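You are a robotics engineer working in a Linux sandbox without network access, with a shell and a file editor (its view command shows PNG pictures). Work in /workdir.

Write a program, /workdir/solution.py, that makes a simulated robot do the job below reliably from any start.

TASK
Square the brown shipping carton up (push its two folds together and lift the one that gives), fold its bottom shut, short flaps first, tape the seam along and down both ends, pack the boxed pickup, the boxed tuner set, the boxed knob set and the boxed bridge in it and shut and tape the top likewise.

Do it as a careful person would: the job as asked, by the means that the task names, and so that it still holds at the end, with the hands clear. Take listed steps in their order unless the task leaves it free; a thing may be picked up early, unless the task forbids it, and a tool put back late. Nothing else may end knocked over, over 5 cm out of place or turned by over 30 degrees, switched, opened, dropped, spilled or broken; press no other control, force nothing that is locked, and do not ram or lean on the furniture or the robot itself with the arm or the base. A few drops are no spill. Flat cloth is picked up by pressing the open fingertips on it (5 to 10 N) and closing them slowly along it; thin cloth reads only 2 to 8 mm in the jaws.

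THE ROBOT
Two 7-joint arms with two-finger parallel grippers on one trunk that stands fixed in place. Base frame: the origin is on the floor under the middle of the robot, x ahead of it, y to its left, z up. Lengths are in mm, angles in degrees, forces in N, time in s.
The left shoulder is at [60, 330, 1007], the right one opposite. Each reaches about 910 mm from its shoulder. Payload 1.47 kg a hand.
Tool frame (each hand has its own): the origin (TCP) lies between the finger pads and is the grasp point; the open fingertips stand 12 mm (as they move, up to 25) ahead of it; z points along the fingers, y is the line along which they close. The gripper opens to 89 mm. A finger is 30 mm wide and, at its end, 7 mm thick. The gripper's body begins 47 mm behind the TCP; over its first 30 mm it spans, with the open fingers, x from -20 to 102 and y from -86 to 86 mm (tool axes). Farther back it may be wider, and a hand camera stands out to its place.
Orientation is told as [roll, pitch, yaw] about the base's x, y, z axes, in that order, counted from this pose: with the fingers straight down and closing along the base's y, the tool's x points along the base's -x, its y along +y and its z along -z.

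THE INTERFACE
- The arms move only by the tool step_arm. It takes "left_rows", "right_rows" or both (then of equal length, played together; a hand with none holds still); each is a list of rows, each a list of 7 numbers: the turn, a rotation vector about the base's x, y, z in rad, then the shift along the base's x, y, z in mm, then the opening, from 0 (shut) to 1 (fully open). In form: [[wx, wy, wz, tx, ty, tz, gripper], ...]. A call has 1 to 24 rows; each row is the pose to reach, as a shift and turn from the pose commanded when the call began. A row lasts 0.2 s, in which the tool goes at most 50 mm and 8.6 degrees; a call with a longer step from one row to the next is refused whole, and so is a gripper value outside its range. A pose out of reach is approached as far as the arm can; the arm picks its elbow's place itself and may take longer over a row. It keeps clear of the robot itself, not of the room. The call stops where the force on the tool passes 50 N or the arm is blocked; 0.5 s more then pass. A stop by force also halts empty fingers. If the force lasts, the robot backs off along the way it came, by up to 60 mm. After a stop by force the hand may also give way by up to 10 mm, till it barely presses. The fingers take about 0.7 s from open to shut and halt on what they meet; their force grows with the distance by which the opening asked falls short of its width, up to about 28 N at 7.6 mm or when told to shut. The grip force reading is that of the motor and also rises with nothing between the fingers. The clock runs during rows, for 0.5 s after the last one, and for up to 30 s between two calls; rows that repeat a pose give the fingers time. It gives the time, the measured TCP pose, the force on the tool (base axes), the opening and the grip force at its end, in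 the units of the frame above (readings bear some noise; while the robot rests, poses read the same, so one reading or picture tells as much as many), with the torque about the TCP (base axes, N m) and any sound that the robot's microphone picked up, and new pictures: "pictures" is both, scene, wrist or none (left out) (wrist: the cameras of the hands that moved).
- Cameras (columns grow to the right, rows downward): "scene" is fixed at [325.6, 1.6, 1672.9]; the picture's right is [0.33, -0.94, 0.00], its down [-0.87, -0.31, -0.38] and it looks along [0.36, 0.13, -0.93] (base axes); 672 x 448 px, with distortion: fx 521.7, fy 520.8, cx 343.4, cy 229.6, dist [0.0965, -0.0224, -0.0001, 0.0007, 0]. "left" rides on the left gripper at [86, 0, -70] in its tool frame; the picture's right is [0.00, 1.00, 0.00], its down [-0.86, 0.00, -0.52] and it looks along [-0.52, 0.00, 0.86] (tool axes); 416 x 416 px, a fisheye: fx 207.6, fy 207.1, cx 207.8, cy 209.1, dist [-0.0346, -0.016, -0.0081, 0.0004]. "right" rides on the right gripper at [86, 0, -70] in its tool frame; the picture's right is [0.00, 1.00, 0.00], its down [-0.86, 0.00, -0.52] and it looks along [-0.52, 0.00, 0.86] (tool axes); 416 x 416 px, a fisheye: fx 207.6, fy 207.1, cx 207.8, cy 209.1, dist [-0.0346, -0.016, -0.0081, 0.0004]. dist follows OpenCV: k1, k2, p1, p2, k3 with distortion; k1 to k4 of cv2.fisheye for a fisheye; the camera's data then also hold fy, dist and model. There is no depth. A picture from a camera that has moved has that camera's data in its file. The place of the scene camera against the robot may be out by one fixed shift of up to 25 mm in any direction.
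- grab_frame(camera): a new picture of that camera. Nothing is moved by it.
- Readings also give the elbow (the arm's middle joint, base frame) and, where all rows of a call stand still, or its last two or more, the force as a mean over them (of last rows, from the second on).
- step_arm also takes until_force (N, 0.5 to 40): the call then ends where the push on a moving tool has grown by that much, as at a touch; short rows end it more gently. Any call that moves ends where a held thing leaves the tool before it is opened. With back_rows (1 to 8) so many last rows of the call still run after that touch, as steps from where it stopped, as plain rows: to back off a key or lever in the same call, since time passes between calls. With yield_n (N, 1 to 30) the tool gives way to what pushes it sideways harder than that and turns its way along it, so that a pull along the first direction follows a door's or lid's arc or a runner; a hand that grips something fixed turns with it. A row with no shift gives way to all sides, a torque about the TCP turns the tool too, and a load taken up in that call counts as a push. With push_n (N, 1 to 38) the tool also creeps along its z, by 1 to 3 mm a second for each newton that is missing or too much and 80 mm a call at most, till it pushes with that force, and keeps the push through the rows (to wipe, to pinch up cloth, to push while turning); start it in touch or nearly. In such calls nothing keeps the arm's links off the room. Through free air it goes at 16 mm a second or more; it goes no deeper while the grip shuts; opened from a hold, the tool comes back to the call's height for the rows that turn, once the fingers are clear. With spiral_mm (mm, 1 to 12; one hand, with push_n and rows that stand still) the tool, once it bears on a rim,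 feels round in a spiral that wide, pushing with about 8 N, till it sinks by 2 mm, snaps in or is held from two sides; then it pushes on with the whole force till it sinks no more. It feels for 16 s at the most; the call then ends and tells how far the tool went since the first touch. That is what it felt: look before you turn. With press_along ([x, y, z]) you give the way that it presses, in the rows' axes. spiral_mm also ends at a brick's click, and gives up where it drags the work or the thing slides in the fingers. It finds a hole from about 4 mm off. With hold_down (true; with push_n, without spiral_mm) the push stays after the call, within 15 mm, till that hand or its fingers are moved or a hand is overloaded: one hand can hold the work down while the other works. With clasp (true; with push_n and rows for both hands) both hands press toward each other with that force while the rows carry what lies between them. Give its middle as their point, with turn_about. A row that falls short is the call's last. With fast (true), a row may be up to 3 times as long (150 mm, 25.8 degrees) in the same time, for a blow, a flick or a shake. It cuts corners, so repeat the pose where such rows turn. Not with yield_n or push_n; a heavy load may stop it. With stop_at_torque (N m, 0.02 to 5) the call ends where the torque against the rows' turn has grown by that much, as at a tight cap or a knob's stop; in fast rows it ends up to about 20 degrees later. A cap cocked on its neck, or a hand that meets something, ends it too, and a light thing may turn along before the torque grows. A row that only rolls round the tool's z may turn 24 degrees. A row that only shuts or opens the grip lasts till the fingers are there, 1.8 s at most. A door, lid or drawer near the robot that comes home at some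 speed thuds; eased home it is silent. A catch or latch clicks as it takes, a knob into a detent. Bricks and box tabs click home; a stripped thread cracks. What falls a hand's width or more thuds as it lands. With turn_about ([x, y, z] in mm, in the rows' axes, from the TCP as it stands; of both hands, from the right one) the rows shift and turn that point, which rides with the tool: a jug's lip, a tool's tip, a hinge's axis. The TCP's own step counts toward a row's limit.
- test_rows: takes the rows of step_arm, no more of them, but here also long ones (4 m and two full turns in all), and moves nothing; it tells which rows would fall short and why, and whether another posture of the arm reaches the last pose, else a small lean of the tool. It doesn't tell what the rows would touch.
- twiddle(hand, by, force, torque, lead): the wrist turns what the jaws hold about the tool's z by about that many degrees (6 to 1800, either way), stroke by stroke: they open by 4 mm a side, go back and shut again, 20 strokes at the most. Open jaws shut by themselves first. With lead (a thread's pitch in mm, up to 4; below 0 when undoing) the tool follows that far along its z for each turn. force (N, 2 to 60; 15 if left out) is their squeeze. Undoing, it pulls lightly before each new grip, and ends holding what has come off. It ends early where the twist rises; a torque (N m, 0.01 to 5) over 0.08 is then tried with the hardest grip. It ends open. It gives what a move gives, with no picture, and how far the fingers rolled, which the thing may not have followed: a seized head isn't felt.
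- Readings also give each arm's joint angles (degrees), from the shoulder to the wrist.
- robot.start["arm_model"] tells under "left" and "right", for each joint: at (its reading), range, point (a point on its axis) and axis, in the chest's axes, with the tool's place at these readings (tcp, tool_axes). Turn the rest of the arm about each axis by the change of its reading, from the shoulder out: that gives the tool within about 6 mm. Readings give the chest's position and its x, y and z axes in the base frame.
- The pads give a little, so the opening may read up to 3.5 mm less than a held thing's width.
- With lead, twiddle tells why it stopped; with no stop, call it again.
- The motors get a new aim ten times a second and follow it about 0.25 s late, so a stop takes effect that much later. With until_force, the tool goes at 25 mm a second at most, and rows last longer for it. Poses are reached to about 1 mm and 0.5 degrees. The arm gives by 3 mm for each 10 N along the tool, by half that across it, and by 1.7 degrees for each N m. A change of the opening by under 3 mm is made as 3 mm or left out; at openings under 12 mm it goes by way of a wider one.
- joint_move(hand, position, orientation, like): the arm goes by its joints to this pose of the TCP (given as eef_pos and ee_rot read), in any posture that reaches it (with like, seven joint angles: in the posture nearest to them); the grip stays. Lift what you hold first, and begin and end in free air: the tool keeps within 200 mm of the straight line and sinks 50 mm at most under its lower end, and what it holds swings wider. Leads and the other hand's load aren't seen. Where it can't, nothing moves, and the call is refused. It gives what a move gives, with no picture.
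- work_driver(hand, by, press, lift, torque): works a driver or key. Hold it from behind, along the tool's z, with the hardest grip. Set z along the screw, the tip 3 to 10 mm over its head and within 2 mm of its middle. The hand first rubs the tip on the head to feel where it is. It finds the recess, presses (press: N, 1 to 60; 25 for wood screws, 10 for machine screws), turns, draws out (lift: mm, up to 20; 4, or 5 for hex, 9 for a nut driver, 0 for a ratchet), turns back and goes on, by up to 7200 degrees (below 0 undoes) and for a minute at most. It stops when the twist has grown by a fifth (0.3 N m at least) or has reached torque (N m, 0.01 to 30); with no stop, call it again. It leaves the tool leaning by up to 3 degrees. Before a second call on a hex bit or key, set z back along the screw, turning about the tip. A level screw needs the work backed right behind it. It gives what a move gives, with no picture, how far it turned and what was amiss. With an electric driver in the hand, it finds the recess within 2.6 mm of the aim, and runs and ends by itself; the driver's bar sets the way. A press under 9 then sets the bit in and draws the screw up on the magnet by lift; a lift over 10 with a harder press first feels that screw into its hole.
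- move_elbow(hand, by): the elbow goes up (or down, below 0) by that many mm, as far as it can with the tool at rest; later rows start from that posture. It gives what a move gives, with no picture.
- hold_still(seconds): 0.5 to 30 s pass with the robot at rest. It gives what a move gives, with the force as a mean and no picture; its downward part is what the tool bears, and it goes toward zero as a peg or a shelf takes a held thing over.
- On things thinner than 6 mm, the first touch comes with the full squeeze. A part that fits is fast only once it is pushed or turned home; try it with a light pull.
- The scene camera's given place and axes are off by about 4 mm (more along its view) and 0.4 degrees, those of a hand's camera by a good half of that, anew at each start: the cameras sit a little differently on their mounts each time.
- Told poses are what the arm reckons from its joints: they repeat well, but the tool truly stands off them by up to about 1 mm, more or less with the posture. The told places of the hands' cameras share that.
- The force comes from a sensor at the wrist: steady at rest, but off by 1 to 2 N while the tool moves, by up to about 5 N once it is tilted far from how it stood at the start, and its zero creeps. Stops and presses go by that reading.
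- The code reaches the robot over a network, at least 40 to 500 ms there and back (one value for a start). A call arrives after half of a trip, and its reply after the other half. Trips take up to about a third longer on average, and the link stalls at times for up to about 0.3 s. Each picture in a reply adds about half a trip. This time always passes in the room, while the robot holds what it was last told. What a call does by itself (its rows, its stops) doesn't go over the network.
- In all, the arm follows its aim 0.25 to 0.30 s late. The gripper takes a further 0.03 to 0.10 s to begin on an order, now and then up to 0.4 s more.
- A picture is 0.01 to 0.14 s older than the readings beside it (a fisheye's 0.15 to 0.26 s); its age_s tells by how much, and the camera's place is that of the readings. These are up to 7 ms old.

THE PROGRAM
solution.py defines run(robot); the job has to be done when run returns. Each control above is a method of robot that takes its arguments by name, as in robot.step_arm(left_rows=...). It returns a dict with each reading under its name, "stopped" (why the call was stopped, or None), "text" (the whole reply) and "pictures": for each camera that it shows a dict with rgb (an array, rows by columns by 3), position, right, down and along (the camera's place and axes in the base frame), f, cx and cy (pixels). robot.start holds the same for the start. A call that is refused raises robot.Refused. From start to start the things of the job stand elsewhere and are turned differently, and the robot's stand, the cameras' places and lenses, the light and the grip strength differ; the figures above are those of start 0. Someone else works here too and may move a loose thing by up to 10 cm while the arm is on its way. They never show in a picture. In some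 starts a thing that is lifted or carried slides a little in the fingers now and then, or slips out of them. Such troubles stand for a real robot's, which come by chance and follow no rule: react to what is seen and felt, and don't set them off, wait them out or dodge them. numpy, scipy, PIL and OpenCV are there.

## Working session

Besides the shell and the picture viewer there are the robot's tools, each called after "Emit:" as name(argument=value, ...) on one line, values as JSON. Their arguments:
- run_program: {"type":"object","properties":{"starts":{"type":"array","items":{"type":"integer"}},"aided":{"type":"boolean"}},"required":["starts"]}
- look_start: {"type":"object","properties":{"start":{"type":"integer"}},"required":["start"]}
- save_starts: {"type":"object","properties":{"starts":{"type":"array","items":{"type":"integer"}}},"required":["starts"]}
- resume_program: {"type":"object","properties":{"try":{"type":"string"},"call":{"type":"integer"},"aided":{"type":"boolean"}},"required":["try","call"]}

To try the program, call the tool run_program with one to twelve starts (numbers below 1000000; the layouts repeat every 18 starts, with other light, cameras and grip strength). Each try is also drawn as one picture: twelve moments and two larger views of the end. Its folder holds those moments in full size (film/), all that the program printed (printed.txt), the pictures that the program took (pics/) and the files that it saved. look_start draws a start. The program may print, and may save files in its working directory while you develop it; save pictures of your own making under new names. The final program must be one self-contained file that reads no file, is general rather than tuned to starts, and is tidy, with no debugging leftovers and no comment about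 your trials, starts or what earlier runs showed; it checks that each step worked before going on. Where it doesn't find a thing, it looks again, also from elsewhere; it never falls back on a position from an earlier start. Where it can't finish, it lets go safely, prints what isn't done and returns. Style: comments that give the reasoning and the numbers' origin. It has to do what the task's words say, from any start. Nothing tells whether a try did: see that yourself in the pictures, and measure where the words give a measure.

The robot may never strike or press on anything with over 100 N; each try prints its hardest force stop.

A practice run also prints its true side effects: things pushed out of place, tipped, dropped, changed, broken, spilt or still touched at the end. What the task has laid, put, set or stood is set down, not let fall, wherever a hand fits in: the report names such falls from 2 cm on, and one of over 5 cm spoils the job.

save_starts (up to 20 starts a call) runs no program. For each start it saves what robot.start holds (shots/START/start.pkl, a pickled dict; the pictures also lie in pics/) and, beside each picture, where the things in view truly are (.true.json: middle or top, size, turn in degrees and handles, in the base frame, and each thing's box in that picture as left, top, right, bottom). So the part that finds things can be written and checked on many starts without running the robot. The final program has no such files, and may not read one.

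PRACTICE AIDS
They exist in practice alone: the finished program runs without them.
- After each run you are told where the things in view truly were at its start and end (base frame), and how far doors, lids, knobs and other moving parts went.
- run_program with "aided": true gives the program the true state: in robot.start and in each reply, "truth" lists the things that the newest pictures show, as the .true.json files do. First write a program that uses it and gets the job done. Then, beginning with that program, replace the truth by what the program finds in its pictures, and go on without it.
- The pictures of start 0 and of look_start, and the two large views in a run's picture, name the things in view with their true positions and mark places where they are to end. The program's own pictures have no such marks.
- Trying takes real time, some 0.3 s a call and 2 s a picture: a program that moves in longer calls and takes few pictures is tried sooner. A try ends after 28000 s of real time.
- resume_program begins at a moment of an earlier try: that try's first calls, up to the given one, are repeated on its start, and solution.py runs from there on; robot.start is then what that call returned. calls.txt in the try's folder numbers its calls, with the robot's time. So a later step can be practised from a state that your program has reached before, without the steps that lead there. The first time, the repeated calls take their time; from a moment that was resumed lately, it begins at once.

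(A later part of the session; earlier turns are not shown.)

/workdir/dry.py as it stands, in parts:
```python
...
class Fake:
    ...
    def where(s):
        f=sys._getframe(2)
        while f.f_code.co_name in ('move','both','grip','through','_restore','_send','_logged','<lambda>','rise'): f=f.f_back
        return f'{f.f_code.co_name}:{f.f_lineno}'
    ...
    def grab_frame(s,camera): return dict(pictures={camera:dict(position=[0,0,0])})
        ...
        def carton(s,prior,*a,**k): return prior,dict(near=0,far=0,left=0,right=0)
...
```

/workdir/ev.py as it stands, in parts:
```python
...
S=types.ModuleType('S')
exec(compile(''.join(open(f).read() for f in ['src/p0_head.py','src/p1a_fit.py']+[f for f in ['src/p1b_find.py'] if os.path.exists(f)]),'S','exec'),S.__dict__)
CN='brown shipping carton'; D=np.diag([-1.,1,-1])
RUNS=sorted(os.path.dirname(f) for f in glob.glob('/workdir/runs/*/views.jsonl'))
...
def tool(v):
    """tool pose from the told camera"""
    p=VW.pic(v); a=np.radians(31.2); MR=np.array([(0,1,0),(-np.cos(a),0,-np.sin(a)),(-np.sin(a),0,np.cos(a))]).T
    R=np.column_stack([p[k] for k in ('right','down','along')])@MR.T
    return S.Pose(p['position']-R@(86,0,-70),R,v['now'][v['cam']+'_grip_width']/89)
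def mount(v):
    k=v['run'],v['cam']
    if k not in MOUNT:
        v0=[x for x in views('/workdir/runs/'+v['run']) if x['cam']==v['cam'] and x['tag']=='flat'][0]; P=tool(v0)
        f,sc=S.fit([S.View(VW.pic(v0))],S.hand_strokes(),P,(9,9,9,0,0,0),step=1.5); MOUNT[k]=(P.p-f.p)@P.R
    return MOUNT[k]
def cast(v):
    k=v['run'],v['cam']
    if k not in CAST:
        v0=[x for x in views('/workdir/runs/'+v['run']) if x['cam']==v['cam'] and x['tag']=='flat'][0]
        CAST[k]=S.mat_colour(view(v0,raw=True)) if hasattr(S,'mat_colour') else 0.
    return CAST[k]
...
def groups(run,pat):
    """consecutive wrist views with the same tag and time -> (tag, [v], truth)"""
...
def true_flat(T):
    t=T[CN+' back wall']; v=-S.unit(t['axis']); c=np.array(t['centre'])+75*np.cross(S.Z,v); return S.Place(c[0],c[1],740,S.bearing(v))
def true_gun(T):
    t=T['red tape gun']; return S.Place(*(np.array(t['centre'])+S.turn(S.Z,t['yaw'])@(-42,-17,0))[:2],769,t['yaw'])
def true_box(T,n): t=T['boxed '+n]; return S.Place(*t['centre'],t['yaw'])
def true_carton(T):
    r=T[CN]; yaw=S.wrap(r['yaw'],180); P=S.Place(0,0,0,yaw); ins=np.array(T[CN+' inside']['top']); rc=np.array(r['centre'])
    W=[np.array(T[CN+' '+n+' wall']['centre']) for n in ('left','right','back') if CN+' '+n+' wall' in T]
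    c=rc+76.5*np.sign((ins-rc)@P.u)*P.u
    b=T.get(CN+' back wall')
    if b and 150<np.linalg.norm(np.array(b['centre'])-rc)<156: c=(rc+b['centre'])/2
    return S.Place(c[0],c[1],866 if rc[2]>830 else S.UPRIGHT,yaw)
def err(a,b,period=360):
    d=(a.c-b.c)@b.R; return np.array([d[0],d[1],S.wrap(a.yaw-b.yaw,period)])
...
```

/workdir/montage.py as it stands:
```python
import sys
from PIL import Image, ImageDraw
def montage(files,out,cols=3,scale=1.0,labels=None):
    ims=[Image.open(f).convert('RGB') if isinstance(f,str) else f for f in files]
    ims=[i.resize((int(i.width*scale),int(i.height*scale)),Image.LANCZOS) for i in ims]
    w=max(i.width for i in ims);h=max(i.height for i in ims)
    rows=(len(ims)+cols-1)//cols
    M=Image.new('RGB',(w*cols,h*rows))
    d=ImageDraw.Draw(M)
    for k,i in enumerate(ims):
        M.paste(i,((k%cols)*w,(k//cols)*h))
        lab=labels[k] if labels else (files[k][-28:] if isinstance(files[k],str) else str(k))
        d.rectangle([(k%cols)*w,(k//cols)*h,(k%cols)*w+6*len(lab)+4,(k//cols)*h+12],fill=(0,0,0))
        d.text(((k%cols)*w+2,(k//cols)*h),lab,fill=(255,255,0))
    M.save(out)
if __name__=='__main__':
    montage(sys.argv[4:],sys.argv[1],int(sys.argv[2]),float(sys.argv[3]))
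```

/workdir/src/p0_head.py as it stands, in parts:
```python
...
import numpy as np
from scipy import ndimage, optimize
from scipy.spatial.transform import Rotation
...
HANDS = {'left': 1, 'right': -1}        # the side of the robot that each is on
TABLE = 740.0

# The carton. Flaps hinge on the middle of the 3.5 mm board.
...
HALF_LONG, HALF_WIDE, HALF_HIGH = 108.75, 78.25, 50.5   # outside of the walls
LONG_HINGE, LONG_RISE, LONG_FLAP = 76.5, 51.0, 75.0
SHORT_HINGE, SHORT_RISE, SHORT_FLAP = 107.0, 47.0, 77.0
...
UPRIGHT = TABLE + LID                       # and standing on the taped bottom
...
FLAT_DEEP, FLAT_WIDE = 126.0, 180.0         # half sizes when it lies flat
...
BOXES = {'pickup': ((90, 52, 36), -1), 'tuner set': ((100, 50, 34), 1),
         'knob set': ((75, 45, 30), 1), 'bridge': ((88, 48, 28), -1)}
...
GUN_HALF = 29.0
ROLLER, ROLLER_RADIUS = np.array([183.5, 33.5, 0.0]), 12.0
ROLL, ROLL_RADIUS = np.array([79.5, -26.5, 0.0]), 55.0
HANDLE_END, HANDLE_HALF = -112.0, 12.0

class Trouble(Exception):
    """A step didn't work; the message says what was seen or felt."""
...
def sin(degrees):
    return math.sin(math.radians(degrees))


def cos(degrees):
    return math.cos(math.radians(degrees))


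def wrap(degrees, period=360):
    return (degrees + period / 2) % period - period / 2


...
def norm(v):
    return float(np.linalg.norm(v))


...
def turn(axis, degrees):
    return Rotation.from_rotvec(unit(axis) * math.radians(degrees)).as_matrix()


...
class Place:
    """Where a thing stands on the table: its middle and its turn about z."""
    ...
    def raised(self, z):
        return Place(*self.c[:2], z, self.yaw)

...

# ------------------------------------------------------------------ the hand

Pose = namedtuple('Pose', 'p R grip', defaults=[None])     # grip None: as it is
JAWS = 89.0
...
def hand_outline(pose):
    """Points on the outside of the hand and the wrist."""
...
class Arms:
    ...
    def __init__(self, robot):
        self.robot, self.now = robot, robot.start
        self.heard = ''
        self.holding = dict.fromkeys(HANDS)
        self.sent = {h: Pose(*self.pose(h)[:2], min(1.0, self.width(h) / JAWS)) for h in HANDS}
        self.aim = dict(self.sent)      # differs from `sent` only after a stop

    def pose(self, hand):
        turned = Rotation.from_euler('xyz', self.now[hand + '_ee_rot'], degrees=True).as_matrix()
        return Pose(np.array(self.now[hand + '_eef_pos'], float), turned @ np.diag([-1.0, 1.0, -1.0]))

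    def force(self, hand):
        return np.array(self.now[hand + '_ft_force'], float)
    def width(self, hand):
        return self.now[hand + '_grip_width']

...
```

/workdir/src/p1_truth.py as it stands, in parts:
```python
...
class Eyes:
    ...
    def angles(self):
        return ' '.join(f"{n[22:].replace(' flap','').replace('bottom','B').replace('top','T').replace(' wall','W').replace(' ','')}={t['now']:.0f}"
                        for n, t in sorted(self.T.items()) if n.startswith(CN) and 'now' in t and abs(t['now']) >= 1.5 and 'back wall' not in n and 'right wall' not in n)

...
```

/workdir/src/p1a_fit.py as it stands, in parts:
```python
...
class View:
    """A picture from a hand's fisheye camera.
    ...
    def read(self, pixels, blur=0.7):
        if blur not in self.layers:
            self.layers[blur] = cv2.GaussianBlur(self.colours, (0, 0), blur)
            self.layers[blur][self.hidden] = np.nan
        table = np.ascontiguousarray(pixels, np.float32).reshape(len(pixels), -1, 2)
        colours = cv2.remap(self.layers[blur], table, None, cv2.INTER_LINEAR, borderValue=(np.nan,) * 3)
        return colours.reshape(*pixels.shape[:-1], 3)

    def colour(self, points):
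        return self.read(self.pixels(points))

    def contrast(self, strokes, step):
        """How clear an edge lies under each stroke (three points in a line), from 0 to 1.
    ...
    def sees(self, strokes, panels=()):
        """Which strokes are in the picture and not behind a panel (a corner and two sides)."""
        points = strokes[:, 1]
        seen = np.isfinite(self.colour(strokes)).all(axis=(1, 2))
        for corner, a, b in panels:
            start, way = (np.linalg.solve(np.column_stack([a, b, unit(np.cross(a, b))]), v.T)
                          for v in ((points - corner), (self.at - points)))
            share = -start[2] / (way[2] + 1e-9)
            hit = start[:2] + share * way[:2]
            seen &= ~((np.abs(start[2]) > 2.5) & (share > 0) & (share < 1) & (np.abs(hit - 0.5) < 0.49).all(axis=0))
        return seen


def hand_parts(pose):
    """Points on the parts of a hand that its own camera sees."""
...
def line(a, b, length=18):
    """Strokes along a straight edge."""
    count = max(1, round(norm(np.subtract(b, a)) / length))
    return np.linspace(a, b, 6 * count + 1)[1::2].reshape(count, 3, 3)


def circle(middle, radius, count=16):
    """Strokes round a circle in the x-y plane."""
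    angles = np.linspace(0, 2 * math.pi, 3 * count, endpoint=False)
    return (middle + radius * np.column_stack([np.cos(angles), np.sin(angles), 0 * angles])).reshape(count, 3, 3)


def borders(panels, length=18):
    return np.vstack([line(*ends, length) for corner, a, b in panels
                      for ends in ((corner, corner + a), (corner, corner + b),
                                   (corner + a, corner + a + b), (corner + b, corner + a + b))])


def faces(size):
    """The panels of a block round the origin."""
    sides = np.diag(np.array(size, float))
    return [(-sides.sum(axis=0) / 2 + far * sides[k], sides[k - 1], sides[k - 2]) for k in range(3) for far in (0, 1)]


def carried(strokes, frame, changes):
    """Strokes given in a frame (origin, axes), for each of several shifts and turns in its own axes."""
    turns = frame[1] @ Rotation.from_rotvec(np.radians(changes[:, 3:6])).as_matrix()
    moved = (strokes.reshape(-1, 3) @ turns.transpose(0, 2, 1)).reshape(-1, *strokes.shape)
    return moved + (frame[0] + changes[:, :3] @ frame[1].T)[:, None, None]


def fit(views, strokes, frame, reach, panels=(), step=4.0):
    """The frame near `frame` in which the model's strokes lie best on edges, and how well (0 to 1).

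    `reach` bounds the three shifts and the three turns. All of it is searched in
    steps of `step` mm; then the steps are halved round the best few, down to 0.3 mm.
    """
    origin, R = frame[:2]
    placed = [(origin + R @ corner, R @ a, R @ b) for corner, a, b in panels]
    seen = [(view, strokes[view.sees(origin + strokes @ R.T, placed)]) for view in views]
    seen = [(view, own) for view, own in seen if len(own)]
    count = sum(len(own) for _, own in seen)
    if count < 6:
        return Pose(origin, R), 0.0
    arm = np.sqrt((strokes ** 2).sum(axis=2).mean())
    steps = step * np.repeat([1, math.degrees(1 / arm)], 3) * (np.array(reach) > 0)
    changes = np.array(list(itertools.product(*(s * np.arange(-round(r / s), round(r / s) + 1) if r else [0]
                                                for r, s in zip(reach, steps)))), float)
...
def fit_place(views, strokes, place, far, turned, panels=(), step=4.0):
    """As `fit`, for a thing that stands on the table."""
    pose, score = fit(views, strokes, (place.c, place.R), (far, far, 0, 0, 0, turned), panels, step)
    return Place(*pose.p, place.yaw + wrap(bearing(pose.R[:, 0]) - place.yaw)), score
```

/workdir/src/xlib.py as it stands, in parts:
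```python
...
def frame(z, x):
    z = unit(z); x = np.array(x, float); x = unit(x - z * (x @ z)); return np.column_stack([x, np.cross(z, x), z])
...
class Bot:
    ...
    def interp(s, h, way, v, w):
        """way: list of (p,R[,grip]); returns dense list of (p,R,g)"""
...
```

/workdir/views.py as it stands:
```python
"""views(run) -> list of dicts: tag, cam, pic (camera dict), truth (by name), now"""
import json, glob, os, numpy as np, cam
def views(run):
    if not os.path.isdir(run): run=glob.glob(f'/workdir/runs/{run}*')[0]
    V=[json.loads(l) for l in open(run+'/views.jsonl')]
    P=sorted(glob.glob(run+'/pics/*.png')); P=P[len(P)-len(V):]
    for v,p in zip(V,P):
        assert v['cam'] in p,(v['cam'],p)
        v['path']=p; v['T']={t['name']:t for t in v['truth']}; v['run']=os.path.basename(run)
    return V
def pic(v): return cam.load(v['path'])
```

```bash
cd /workdir && cat > src/p1b_find.py <<'E'


# ------------------------------------------------------------------ finding things

REACHED = (180, -560), (1000, 480)      # corners of the area that the arms reach, with a margin
MAT_DEEP, MAT_WIDE = 225.0, 325.0       # half sizes
FLAPS = {'far': X, 'near': -X, 'left': Y, 'right': -Y}      # the way out through each flap's wall
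OPEN, SHUT = dict.fromkeys(FLAPS, 0), dict.fromkeys(FLAPS, 90)
TAPE_HALF = 24.0


def around(place, radius):
    return place.c[:2] - radius, place.c[:2] + radius


def best_of(fits, least):
    """The thing of the best (thing, score), or None if that score is under `least`."""
    thing, score = max(fits, key=lambda found: found[1], default=(None, 0))
    return thing if score > least else None


def mat_colour(view):
    """The grey mat shows a camera's colour cast: it is the coolest of the large areas before the robot."""
    colours = Plan([view], ((380, -250), (780, 200)), TABLE).colours.reshape(-1, 3)
    colours = colours[np.isfinite(colours[:, 0])]
    return np.median(colours[np.abs(colours[:, 1] - np.percentile(colours[:, 1], 20)) < 0.1], axis=0)


def find_mat(views):
    plan = Plan(views, REACHED, TABLE)
    return best_of(plan.match_block(ramp(-plan.warm, -0.28, -0.12), 2 * MAT_DEEP, 2 * MAT_WIDE, [0]), 0.15)


def find_leaflet(views, mat):
    """The middle of the line where the white leaflet stands behind the mat."""
    plan = Plan(views, ((mat.c[0] + 100, mat.c[1] - 400), (mat.c[0] + 550, mat.c[1] + 450)), TABLE)
    white = ramp(plan.bright - plan.warm, 0.15, 0.4)
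    return best_of(plan.match(lambda e, u: [(white, (np.abs(u) < 200) & (np.abs(e - 12 * s) < 12), s) for s in (1, -1)],
                              205, range(-20, 21, 2)), 0.4)


def flat_strokes():
    """The upper layer of the flat carton, its short panel towards +u: outline and slots.

    The long panel lies level, 12 mm up; the short one slopes down from it to 7.
    """
    def at(e, u):
        return e, u, float(np.interp(u, [30, FLAT_WIDE], [12, 7]))

    edges = [(at(-50, u), at(50, u)) for u in (-FLAT_WIDE, FLAT_WIDE)]
    for s in (1, -1):
        for reach, near, far in ((FLAT_DEEP, -176, 27), (FLAT_DEEP - 2, 32, 176)):
            corners = [at(s * 51, near), at(s * reach, near), at(s * reach, far), at(s * 51, far)]
            edges += zip(corners, corners[1:])
    return np.vstack([line(*edge) for edge in edges])


def find_flat(views, area):
    """The flat carton, with u towards its short upper panel."""
    plan = Plan(views, area, TABLE + 10)
    blocks = plan.match_block(ramp(plan.warm, 0.12, 0.28), 2 * FLAT_DEEP, 2 * FLAT_WIDE, range(-90, 90, 4), 2)
    return best_of((fit_place(views, flat_strokes(), Place(*rough.c[:2], TABLE, wrap(rough.yaw + half)), 12, 4)
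                    for rough, _ in blocks for half in (0, 180)), 0.36)


def flap_panel(name, angle, up=1):
    """A flap of the standing carton, bent in by `angle`; `up` is -1 for those underneath."""
    out = FLAPS[name]
    hinge, rise, long, half = ((SHORT_HINGE, SHORT_RISE, SHORT_FLAP, 72) if out[0]
                               else (LONG_HINGE, LONG_RISE, LONG_FLAP, 102))
    along = half * np.cross(Z, out)
    return hinge * out + up * rise * Z - along, 2 * along, long * (up * cos(angle) * Z - sin(angle) * out)


def carton_panels(carton, angles):
    """Walls and flaps of the standing carton, with the upper flaps at these angles."""
    walls = faces(2 * np.array([HALF_LONG, HALF_WIDE, HALF_HIGH + 1]))[:4]
    under = [flap_panel(name, 0, -1) for name in FLAPS if carton.c[2] > UPRIGHT + 1]
    return walls + under + [flap_panel(name, angle) for name, angle in angles.items()]


def find_carton(views, last, angles):
    """The standing carton, first sought near its last place and then as far as someone may have moved it."""
    panels = carton_panels(last, angles)
    return (best_of([fit_place(views, borders(panels), last, 20, 6, panels)], 0.29)
            or best_of([fit_place(views, borders(panels, 30), last, 120, 24, panels, step=8)], 0.29))


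def flap_angle(views, carton, angles, name):
    """How far a flap is bent in: where every view shows its free edges, and board within them."""
    others = placed(carton_panels(carton, {k: a for k, a in angles.items() if k != name}), carton.c, carton.R)
    tried = np.arange(-16, 100, 2)
    panels = placed([flap_panel(name, angle) for angle in tried], carton.c, carton.R)
    edges = np.array([np.vstack([line(c + up, c + up + along, 12), line(c + 0.3 * up, c + up, 10),
                                 line(c + along + 0.3 * up, c + along + up, 10)]) for c, along, up in panels])
    face = np.array([np.vstack([line(c + k * up, c + k * up + along, 12) for k in (0.6, 0.85)]) for c, along, up in panels])
    scores = 1.0
    for view in views:
        bright, warm, _ = np.moveaxis(view.colour(face[:, :, 1]), -1, 0)
        scores *= np.where(view.sees(edges, others), view.contrast(edges, 1.5), 0.3).mean(axis=1)
        scores *= np.where(view.sees(face, others), ramp(warm, 0.1, 0.25) * ramp(bright, -1.5, -1.2), 1).mean(axis=1)
    # Edges behind the carton can line up by chance, so a surprise has to be clearly better.
    return int(tried[np.argmax(np.nan_to_num(scores) ** (1 / len(views)) + 0.06 * (np.abs(tried - angles[name]) < 15))])


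def tape_shows(views, start, end, across):
    """Whether both edges of a strip of tape run all the way from `start` to `end`, within 10 mm."""
    edges = np.array([[line(start + (off + s * TAPE_HALF) * across, end + (off + s * TAPE_HALF) * across, 16)
                       for s in (1, -1)] for off in range(-10, 11)])
    # Glare or a finger may spoil one view or one edge, but hardly all at the same place.
    contrasts = np.nan_to_num([view.contrast(edges, 1.5) for view in views])
    return contrasts[:, contrasts.mean(axis=(0, 2, 3)).argmax()].max(axis=(0, 1)).min() > 0.25


def gun_strokes():
    """The lying gun (u is the roll's side): rim of the roll, ring round its red hub, roller and handle."""
    return np.vstack([roll_strokes(16) + HUB * (1, -1, -1), circle(ROLLER * (1, -1, 0) + 27 * Z, ROLLER_RADIUS, 6),
                      *(line((HANDLE_END + 6, u, 8), (18, u, 8), 10) for u in (-HANDLE_HALF, HANDLE_HALF))])


def roll_strokes(count):
    return np.vstack([circle(np.zeros(3), radius, count) for radius in (36, 38, ROLL_RADIUS - 0.5)])


def find_gun(views, area):
    plan = Plan(views, area, TABLE + 48)
    red = ramp(-plan.green, 0.08, 0.2)

    def terms(e, u):
        hub = np.hypot(e - ROLL[0], u + ROLL[1])
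        handle = np.maximum(np.abs(e + 47) - 65, np.abs(u) - HANDLE_HALF)
        return [(red, (hub < 35) | (handle < 0), 1), (red, (np.abs(hub - 46) < 7) | (np.abs(handle - 12) < 6), -1)]

    return best_of((fit_place(views, gun_strokes(), rough.raised(TABLE + GUN_HALF), 9, 6, step=3)
                    for rough, _ in plan.match(terms, 150, range(-180, 180, 5))), 0.55)


def box_strokes(size, printed):
    """A box's edges and, on its printed top, the white stripe and the round logo."""
    long, wide, high = size
    strokes = [borders(faces(size)[:4], 12)]
    if printed:
        strokes += [line((-long / 2, wide / 4, high / 2), (long / 2, wide / 4, high / 2), 12),
                    circle((0.32 * wide - long / 2, -wide / 8, high / 2), wide / 4, 10)]
    return np.vstack(strokes)


def ink(colours, name):
    """1 where colours (against the mat's) are those of this box, -1 where they are another's."""
    bright, warm, green = np.moveaxis(colours, -1, 0)
    inks = {'pickup': ramp(-warm, 0.2, 0.4), 'tuner set': ramp(-green, 0.08, 0.2),
            'knob set': ramp(green - 0.3 * np.abs(warm), 0.06, 0.16)}
    black = ramp(-bright, 0, 0.3) * ramp(-warm, -0.3, -0.1)        # shadows are dark too, but warm
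    own, others = inks.pop(name, black), np.max([*inks.values()], axis=0)
    return own * (1 - others) - others


def fit_box(views, rough, far, turned):
    """(box, score) near a rough guess. Edges count most, since glare can wash the colour out."""
    place, score = fit_place(views, box_strokes(rough.size, rough.printed), rough, far, turned, faces(rough.size), 2.5)
    long, wide, high = rough.size
    top = np.array([place.at(e * long, u * wide, high / 2) for e in np.linspace(-0.15, 0.4, 8) for u in (-0.3, -0.15, 0, 0.15)])
    dyed = np.nan_to_num([ink(view.colour(top), rough.name) for view in views]).mean(axis=1)
    return rough.at_place(place), score + 0.1 * dyed[np.abs(dyed).argmax()]


def find_box(views, area, name, level=TABLE, tumbled=False):
    """A box that lies on `level` with its printed top up or, if it has tumbled, on any long face."""
    long, wide, high = BOXES[name][0]

    def terms(e, u):
        top = (np.abs(e) < long / 2) & (np.abs(u) < wide / 2)
        logo = np.hypot(e - 0.32 * wide + long / 2, u + wide / 8) < wide / 4
        return [(light, top & (u > wide / 4), 0.3), (light, logo, 0.3),
                (ink(plan.colours, name) - 0.6 * light, top & (u < wide / 4) & ~logo, 1)]

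    plan = Plan(views, area, level + high)
    light = np.tanh((plan.bright - ndimage.gaussian_filter(np.nan_to_num(plan.bright), 5)) / 0.25)
    guesses = [Box(name, (long, wide, high), True, place.raised(level + high / 2))
               for place, _ in plan.match(terms, 57, range(-180, 180, 12), 5)]
    for size in ((long, wide, high), (long, high, wide)) if tumbled else ():
        plan = Plan(views, area, level + size[2])
        guesses += [Box(name, size, False, place.raised(level + size[2] / 2))
                    for place, _ in plan.match_block(ink(plan.colours, name), *size[:2], range(0, 180, 12), 3)]
    return best_of((fit_box(views, guess, 10, 12) for guess in guesses), 0.55)


def hand_strokes():
    """The open fingers' outline and the double rim of the gripper's body, in the tool frame."""
    edges = []
    for s in (1, -1):
        edges += [line((-12.9, s * 44.4, -20), (-12.9, s * 44.4, 6), 7), line((-10, s * 44.4, 10.1), (10, s * 44.4, 10.1), 7),
                  line((14, s * 46, 12.3), (14, s * 50, 12.3)), line((14, s * 53.2, 7), (14, s * 54.5, -12), 7)]
        edges += [line((33, 0, z), (33, s * 30, z - 0.7), 15) for z in (-50.1, -51.5)]
    return np.vstack(edges)


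class Eyes:
    """The two hand cameras. They come much closer to the work than the scene camera does."""

    def __init__(self, robot, arms):
        self.robot, self.arms = robot, arms
        self.mount = dict.fromkeys(HANDS, np.zeros(3))      # a camera's true place against its told one, in the tool frame
        self.cast = dict.fromkeys(HANDS, 0.0)

    def picture(self, hand):
        reply = self.robot.grab_frame(camera=hand)
        self.arms.now = {**self.arms.now, **reply}
        return reply['pictures'][hand]

    def view(self, hand, hide=(), picture=None):
        picture = picture or self.picture(hand)
        own = self.arms.pose(hand)
        hidden = [*hand_parts(own), hand_outline(self.arms.pose(OTHER[hand])), *hide]
        return View(picture, hidden, own.R @ self.mount[hand], self.cast[hand])

    def views(self, hide=()):
        return [self.view(hand, hide) for hand in HANDS]

    def calibrate(self, hand):
        """Each camera sits a few mm off its told place; where its own open fingers appear shows by how much."""
        picture = self.picture(hand)
        pose = self.arms.pose(hand)
        seen, score = fit([View(picture)], hand_strokes(), pose, (9, 9, 9, 0, 0, 0), step=1.5)
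        if score < 0.5:
            raise Trouble('the %s camera does not show its fingers' % hand)
        self.mount[hand], self.cast[hand] = (pose.p - seen.p) @ pose.R, 0.0
        self.cast[hand] = mat_colour(self.view(hand, picture=picture))

    def gun_seat(self, last):
        """The gun's pose in the right tool frame, from its roll just under the camera, or None.

        It slides along its handle and swings about the pads far more easily than it shifts
        across them, and the picture hardly tells a swing from that shift; so the shift is sought last.
        """
        picture = self.picture('right')
        hand = self.arms.pose('right')
        views = [View(picture, hand_parts(hand), hand.R @ self.mount['right'])]
        seat = (hand.p + hand.R @ last.p, hand.R @ last.R)
        rough = best_of((fit(views, roll_strokes(24) + HUB, (seat[0] + slid * seat[1][:, 0], seat[1]), (9, 2, 0, 0, 14, 0), step=2)
                         for slid in (0, -15, 15, 30, 45, 60)), 0.42)
        if not rough:
            return None
        hub, _ = fit(views, roll_strokes(24), (rough.p + rough.R @ HUB, rough.R), (1, 1, 1, 0, 1, 0), step=1)
        return Pose((hub.p - hub.R @ HUB - hand.p) @ hand.R, hand.R.T @ hub.R)
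E
python3 - <<'E'
s=open('src/p1a_fit.py').read()
s=s.replace('''        points = strokes[:, 1]
        seen = np.isfinite(self.colour(strokes)).all(axis=(1, 2))
''','''        shape, strokes = strokes.shape[:-2], strokes.reshape(-1, 3, 3)
        points = strokes[:, 1]
        seen = np.isfinite(self.colour(strokes)).all(axis=(1, 2))
''').replace("        return seen\n","        return seen.reshape(shape)\n")
s=s.replace('''def carried(strokes''','''def placed(panels, origin, R):
    return [(origin + R @ corner, R @ a, R @ b) for corner, a, b in panels]


def carried(strokes''')
s=s.replace('''    placed = [(origin + R @ corner, R @ a, R @ b) for corner, a, b in panels]
    seen = [(view, strokes[view.sees(origin + strokes @ R.T, placed)]) for view in views]''','''    seen = [(view, strokes[view.sees(origin + strokes @ R.T, placed(panels, origin, R))]) for view in views]''')
s+='''

def ramp(values, low, high):
    return np.clip((values - low) / (high - low), 0, 1)


class Plan:
    """What views show of an area (its corners) on the level z, as if seen from straight above."""
    CELL = 3.0

    def __init__(self, views, area, z):
        self.points = self.grid(*area) + z * Z
        colours = np.array([view.colour(self.points) for view in views])
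        # Where views overlap, the one that sees the plane most finely counts most.
        weights = np.array([((view.at[2] - z) / np.linalg.norm(self.points - view.at, axis=2) ** 3) ** 2
                            for view in views])[..., None] * np.isfinite(colours)
        self.colours = np.nansum(colours * weights, axis=0) / np.where(weights.any(axis=0), weights.sum(axis=0), np.nan)
        self.bright, self.warm, self.green = np.moveaxis(self.colours, -1, 0)

    def grid(self, low, high):
        xs, ys = (np.arange(a, b + 1, self.CELL) for a, b in zip(low, high))
        return np.stack(np.broadcast_arrays(xs[:, None], ys, 0), axis=2)

    def match(self, terms, radius, yaws, count=1):
        """The best few (place, score) for a shape.

        `terms(e, u)` lists (layer, region, weight): the layer's mean over that region
        of the shape counts so much. What no view shows counts as 0.
        """
        scores, half = [], self.CELL * math.ceil(radius / self.CELL)
        for yaw in yaws:
            e, u, _ = np.moveaxis(self.grid((-half, -half), (half, half)) @ turn(Z, yaw), -1, 0)
            scores.append(sum(cv2.filter2D(np.float32(np.nan_to_num(layer)), -1, np.float32(weight * region / region.sum()),
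                                           borderType=cv2.BORDER_CONSTANT) for layer, region, weight in terms(e, u)))
        best, turned = np.max(scores, axis=0), np.argmax(scores, axis=0)
        peaks = sorted(zip(*np.nonzero(best == ndimage.maximum_filter(best, 7))), key=lambda cell: -best[cell])
        return [(Place(*self.points[cell], yaws[turned[cell]]), float(best[cell])) for cell in peaks[:count]]

    def match_block(self, layer, long, wide, yaws, count=1):
        """As `match`, for a rectangle at whose outline a layer steps from 1 down to 0."""
        def terms(e, u):
            out = np.maximum(np.abs(e) - long / 2, np.abs(u) - wide / 2)
            return [(layer - 0.5, np.abs(out + 8 * s) < 8, s) for s in (1, -1)]
        return self.match(terms, math.hypot(long, wide) / 2 + 24, yaws, count)
'''
open('src/p1a_fit.py','w').write(s)
s=open('src/p0_head.py').read()
s=s.replace("TABLE = 740.0\n","OTHER = {'left': 'right', 'right': 'left'}\nTABLE = 740.0\n")
s=s.replace("HANDLE_END, HANDLE_HALF","HUB = ROLL - 25.5 * Z                   # the middle of the roll's face that the camera sees\nHANDLE_END, HANDLE_HALF",1)
s=s.replace('''# ------------------------------------------------------------------ the hand
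''','''class Box(Place):
    """One of the boxes as it rests: its size along e, u and z, and whether its printed top is up."""

    def __init__(self, name, size, printed, place):
        super().__init__(*place.c, place.yaw)
        self.name, self.size, self.printed = name, np.array(size, float), printed

    def at_place(self, place):
        return Box(self.name, self.size, self.printed, place)


# ------------------------------------------------------------------ the hand
''')
s=s.replace('''turned @ np.diag([-1.0, 1.0, -1.0]))

    def force''','''turned @ np.diag([-1.0, 1.0, -1.0]),
                    min(1.0, self.width(hand) / JAWS))

    def force''')
s=s.replace("self.sent = {h: Pose(*self.pose(h)[:2], min(1.0, self.width(h) / JAWS)) for h in HANDS}","self.sent = {h: self.pose(h) for h in HANDS}")
s=s.replace("from scipy import ndimage, optimize","from scipy import ndimage")
open('src/p0_head.py','w').write(s)
E
cat >> ev.py <<'E'
def true_Box(T,n): return S.Box(n,S.BOXES[n][0],True,true_box(T,n))
class FakeArms:
    def __init__(s,v): s.v=v; s.now={}
    def pose(s,h): return tool(s.v) if h==s.v['cam'] else pose(s.v,h)
def eyes(v):
    e=S.Eyes(None,FakeArms(v)); e.picture=lambda h: VW.pic(v); e.mount[v['cam']]=mount(v); e.cast[v['cam']]=cast(v); return e
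E
cat > tmp/t19.py <<'E'
from ev import *
np.set_printoptions(precision=2,suppress=True,linewidth=250,sign=' ')
rng=np.random.default_rng(0)
def off(p,lo,hi,a=0):
    d=rng.uniform(lo,hi)*(S.turn(S.Z,rng.uniform(0,360))@S.X); return S.Place(*(p.c+d),p.yaw+rng.uniform(-a,a))
R={}
def rec(k,x): R.setdefault(k,[]).append(x)
A={'open':(0,0),'short':(60,0),'long':(88,48),'held':(90,88),'taped':(90,90),'pack':(0,0),'packed':(0,0)}
for run in RUNS[6:]:
    for tag,V,T in groups(run,'flatlow'):
        W=[view(v) for v in V]; t=true_flat(T)
        rec('flatlow true',S.fit_place(W,S.flat_strokes(),off(t,0,4),12,3)[1])
        for i in range(3): rec('flatlow null',S.fit_place(W,S.flat_strokes(),off(t,25,100,5),12,3)[1])
    for tag,V,T in groups(run,'gun|gun low'):
        W=[view(v) for v in V]; t=true_gun(T)
        p,sc=S.fit_place(W,S.gun_strokes(),off(t,0,6,3),9,6,step=3); rec(tag+' true',sc); rec(tag+' e',err(p,t)[0]); rec(tag+' u',err(p,t)[1]); rec(tag+' yaw',err(p,t)[2])
        for i in range(2): rec(tag+' null',S.fit_place(W,S.gun_strokes(),off(t,25,100,5),9,6,step=3)[1])
    for tag,V,T in groups(run,'box .*'):
        W=[view(v) for v in V]; t=true_Box(T,tag[4:])
        p,sc=S.fit_box(W,t.at_place(off(t,0,6,4)),15,12); rec('box true',sc); rec('box err',p.off(t))
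        rec('box null',S.fit_box(W,t.at_place(off(t,25,100,20)),15,12)[1])
    for tag,V,T in groups(run,'carton .*'):
        k=tag.split()[1]
        if k not in A: continue
        W=[view(v) for v in V]; t=true_carton(T); P=S.carton_panels(t,dict(far=A[k][0],near=A[k][0],left=A[k][1],right=A[k][1]))
        p,sc=S.fit_place(W,S.borders(P),off(t,0,12,3),20,6,P); rec(f'carton {k} true',sc); rec(f'carton {k} err',S.norm(err(p,t)[:2]))
        rec(f'carton {k} null',S.fit_place(W,S.borders(P),off(t,35,100,10),20,6,P)[1])
        if k=='packed':
            n=tag[14:]; b=true_Box(T,n); p,sc=S.fit_box(W,b.at_place(off(b,0,8,6)),15,15); rec('packed true',sc); rec('packed err',p.off(b))
for k,a in sorted(R.items()): print(f'{k:22s}',len(a),np.percentile(a,[0,5,50,95,100]))
E
time ./py tmp/t19.py
```

```text
box err                152 [  0.22   0.66   1.8    4.32  10.88]
box null               152 [ 0.    0.17  0.34  0.53  0.65]
box true               152 [ 0.53  0.63  0.74  0.82  0.85]
carton held err        22 [ 1.13  2.29  3.32  4.68  4.72]
carton held null       22 [ 0.19  0.2   0.24  0.29  0.34]
carton held true       22 [ 0.31  0.34  0.37  0.4   0.42]
carton long err        22 [ 0.7   0.99  2.1   3.38  3.61]
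carton long null       22 [ 0.15  0.17  0.23  0.28  0.33]
carton long true       22 [ 0.37  0.37  0.4   0.43  0.44]
carton open err        22 [ 0.1   0.27  0.77  1.69  1.9 ]
carton open null       22 [ 0.17  0.17  0.2   0.23  0.29]
carton open true       22 [ 0.34  0.35  0.37  0.39  0.4 ]
carton pack err        12 [ 0.24  0.34  0.83  2.49  2.95]
carton pack null       12 [ 0.19  0.19  0.21  0.25  0.26]
carton pack true       12 [ 0.35  0.35  0.37  0.4   0.41]
carton packed err      42 [ 0.06  0.27  1.4   2.48  2.88]
carton packed null     42 [ 0.23  0.25  0.3   0.34  0.36]
carton packed true     42 [ 0.38  0.4   0.42  0.44  0.45]
carton short err       22 [ 0.25  0.39  1.06  2.24  3.7 ]
carton short null      22 [ 0.16  0.17  0.21  0.25  0.27]
carton short true      22 [ 0.32  0.33  0.36  0.39  0.4 ]
carton taped err       21 [ 0.24  0.26  1.25  2.3   2.46]
carton taped null      21 [ 0.18  0.18  0.24  0.27  0.28]
carton taped true      21 [ 0.34  0.34  0.35  0.37  0.38]
flatlow null           63 [ 0.13  0.16  0.26  0.37  0.41]
flatlow true           21 [ 0.37  0.41  0.48  0.59  0.61]
gun e                  22 [-1.45 -0.75  0.01  1.72  1.89]
gun low e              18 [-1.32 -1.2   0.21  1.25  1.46]
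gun low null           36 [ 0.2   0.21  0.29  0.39  0.43]
gun low true           18 [ 0.71  0.71  0.77  0.79  0.79]
gun low u              18 [-1.27 -1.13  0.29  0.92  1.2 ]
gun low yaw            18 [-0.39 -0.34  0.17  0.75  0.77]
gun null               44 [ 0.15  0.18  0.28  0.43  0.56]
gun true               22 [ 0.74  0.74  0.77  0.78  0.79]
gun u                  22 [-1.11 -0.88  0.48  1.53  1.82]
gun yaw                22 [-0.41 -0.38  0.06  0.52  0.61]
packed err             42 [ 0.23  0.75  2.06  3.35  3.49]
packed true            42 [ 0.66  0.68  0.79  0.83  0.84]
real	1m54.937s
user	1m53.840s
sys	0m3.884s
```

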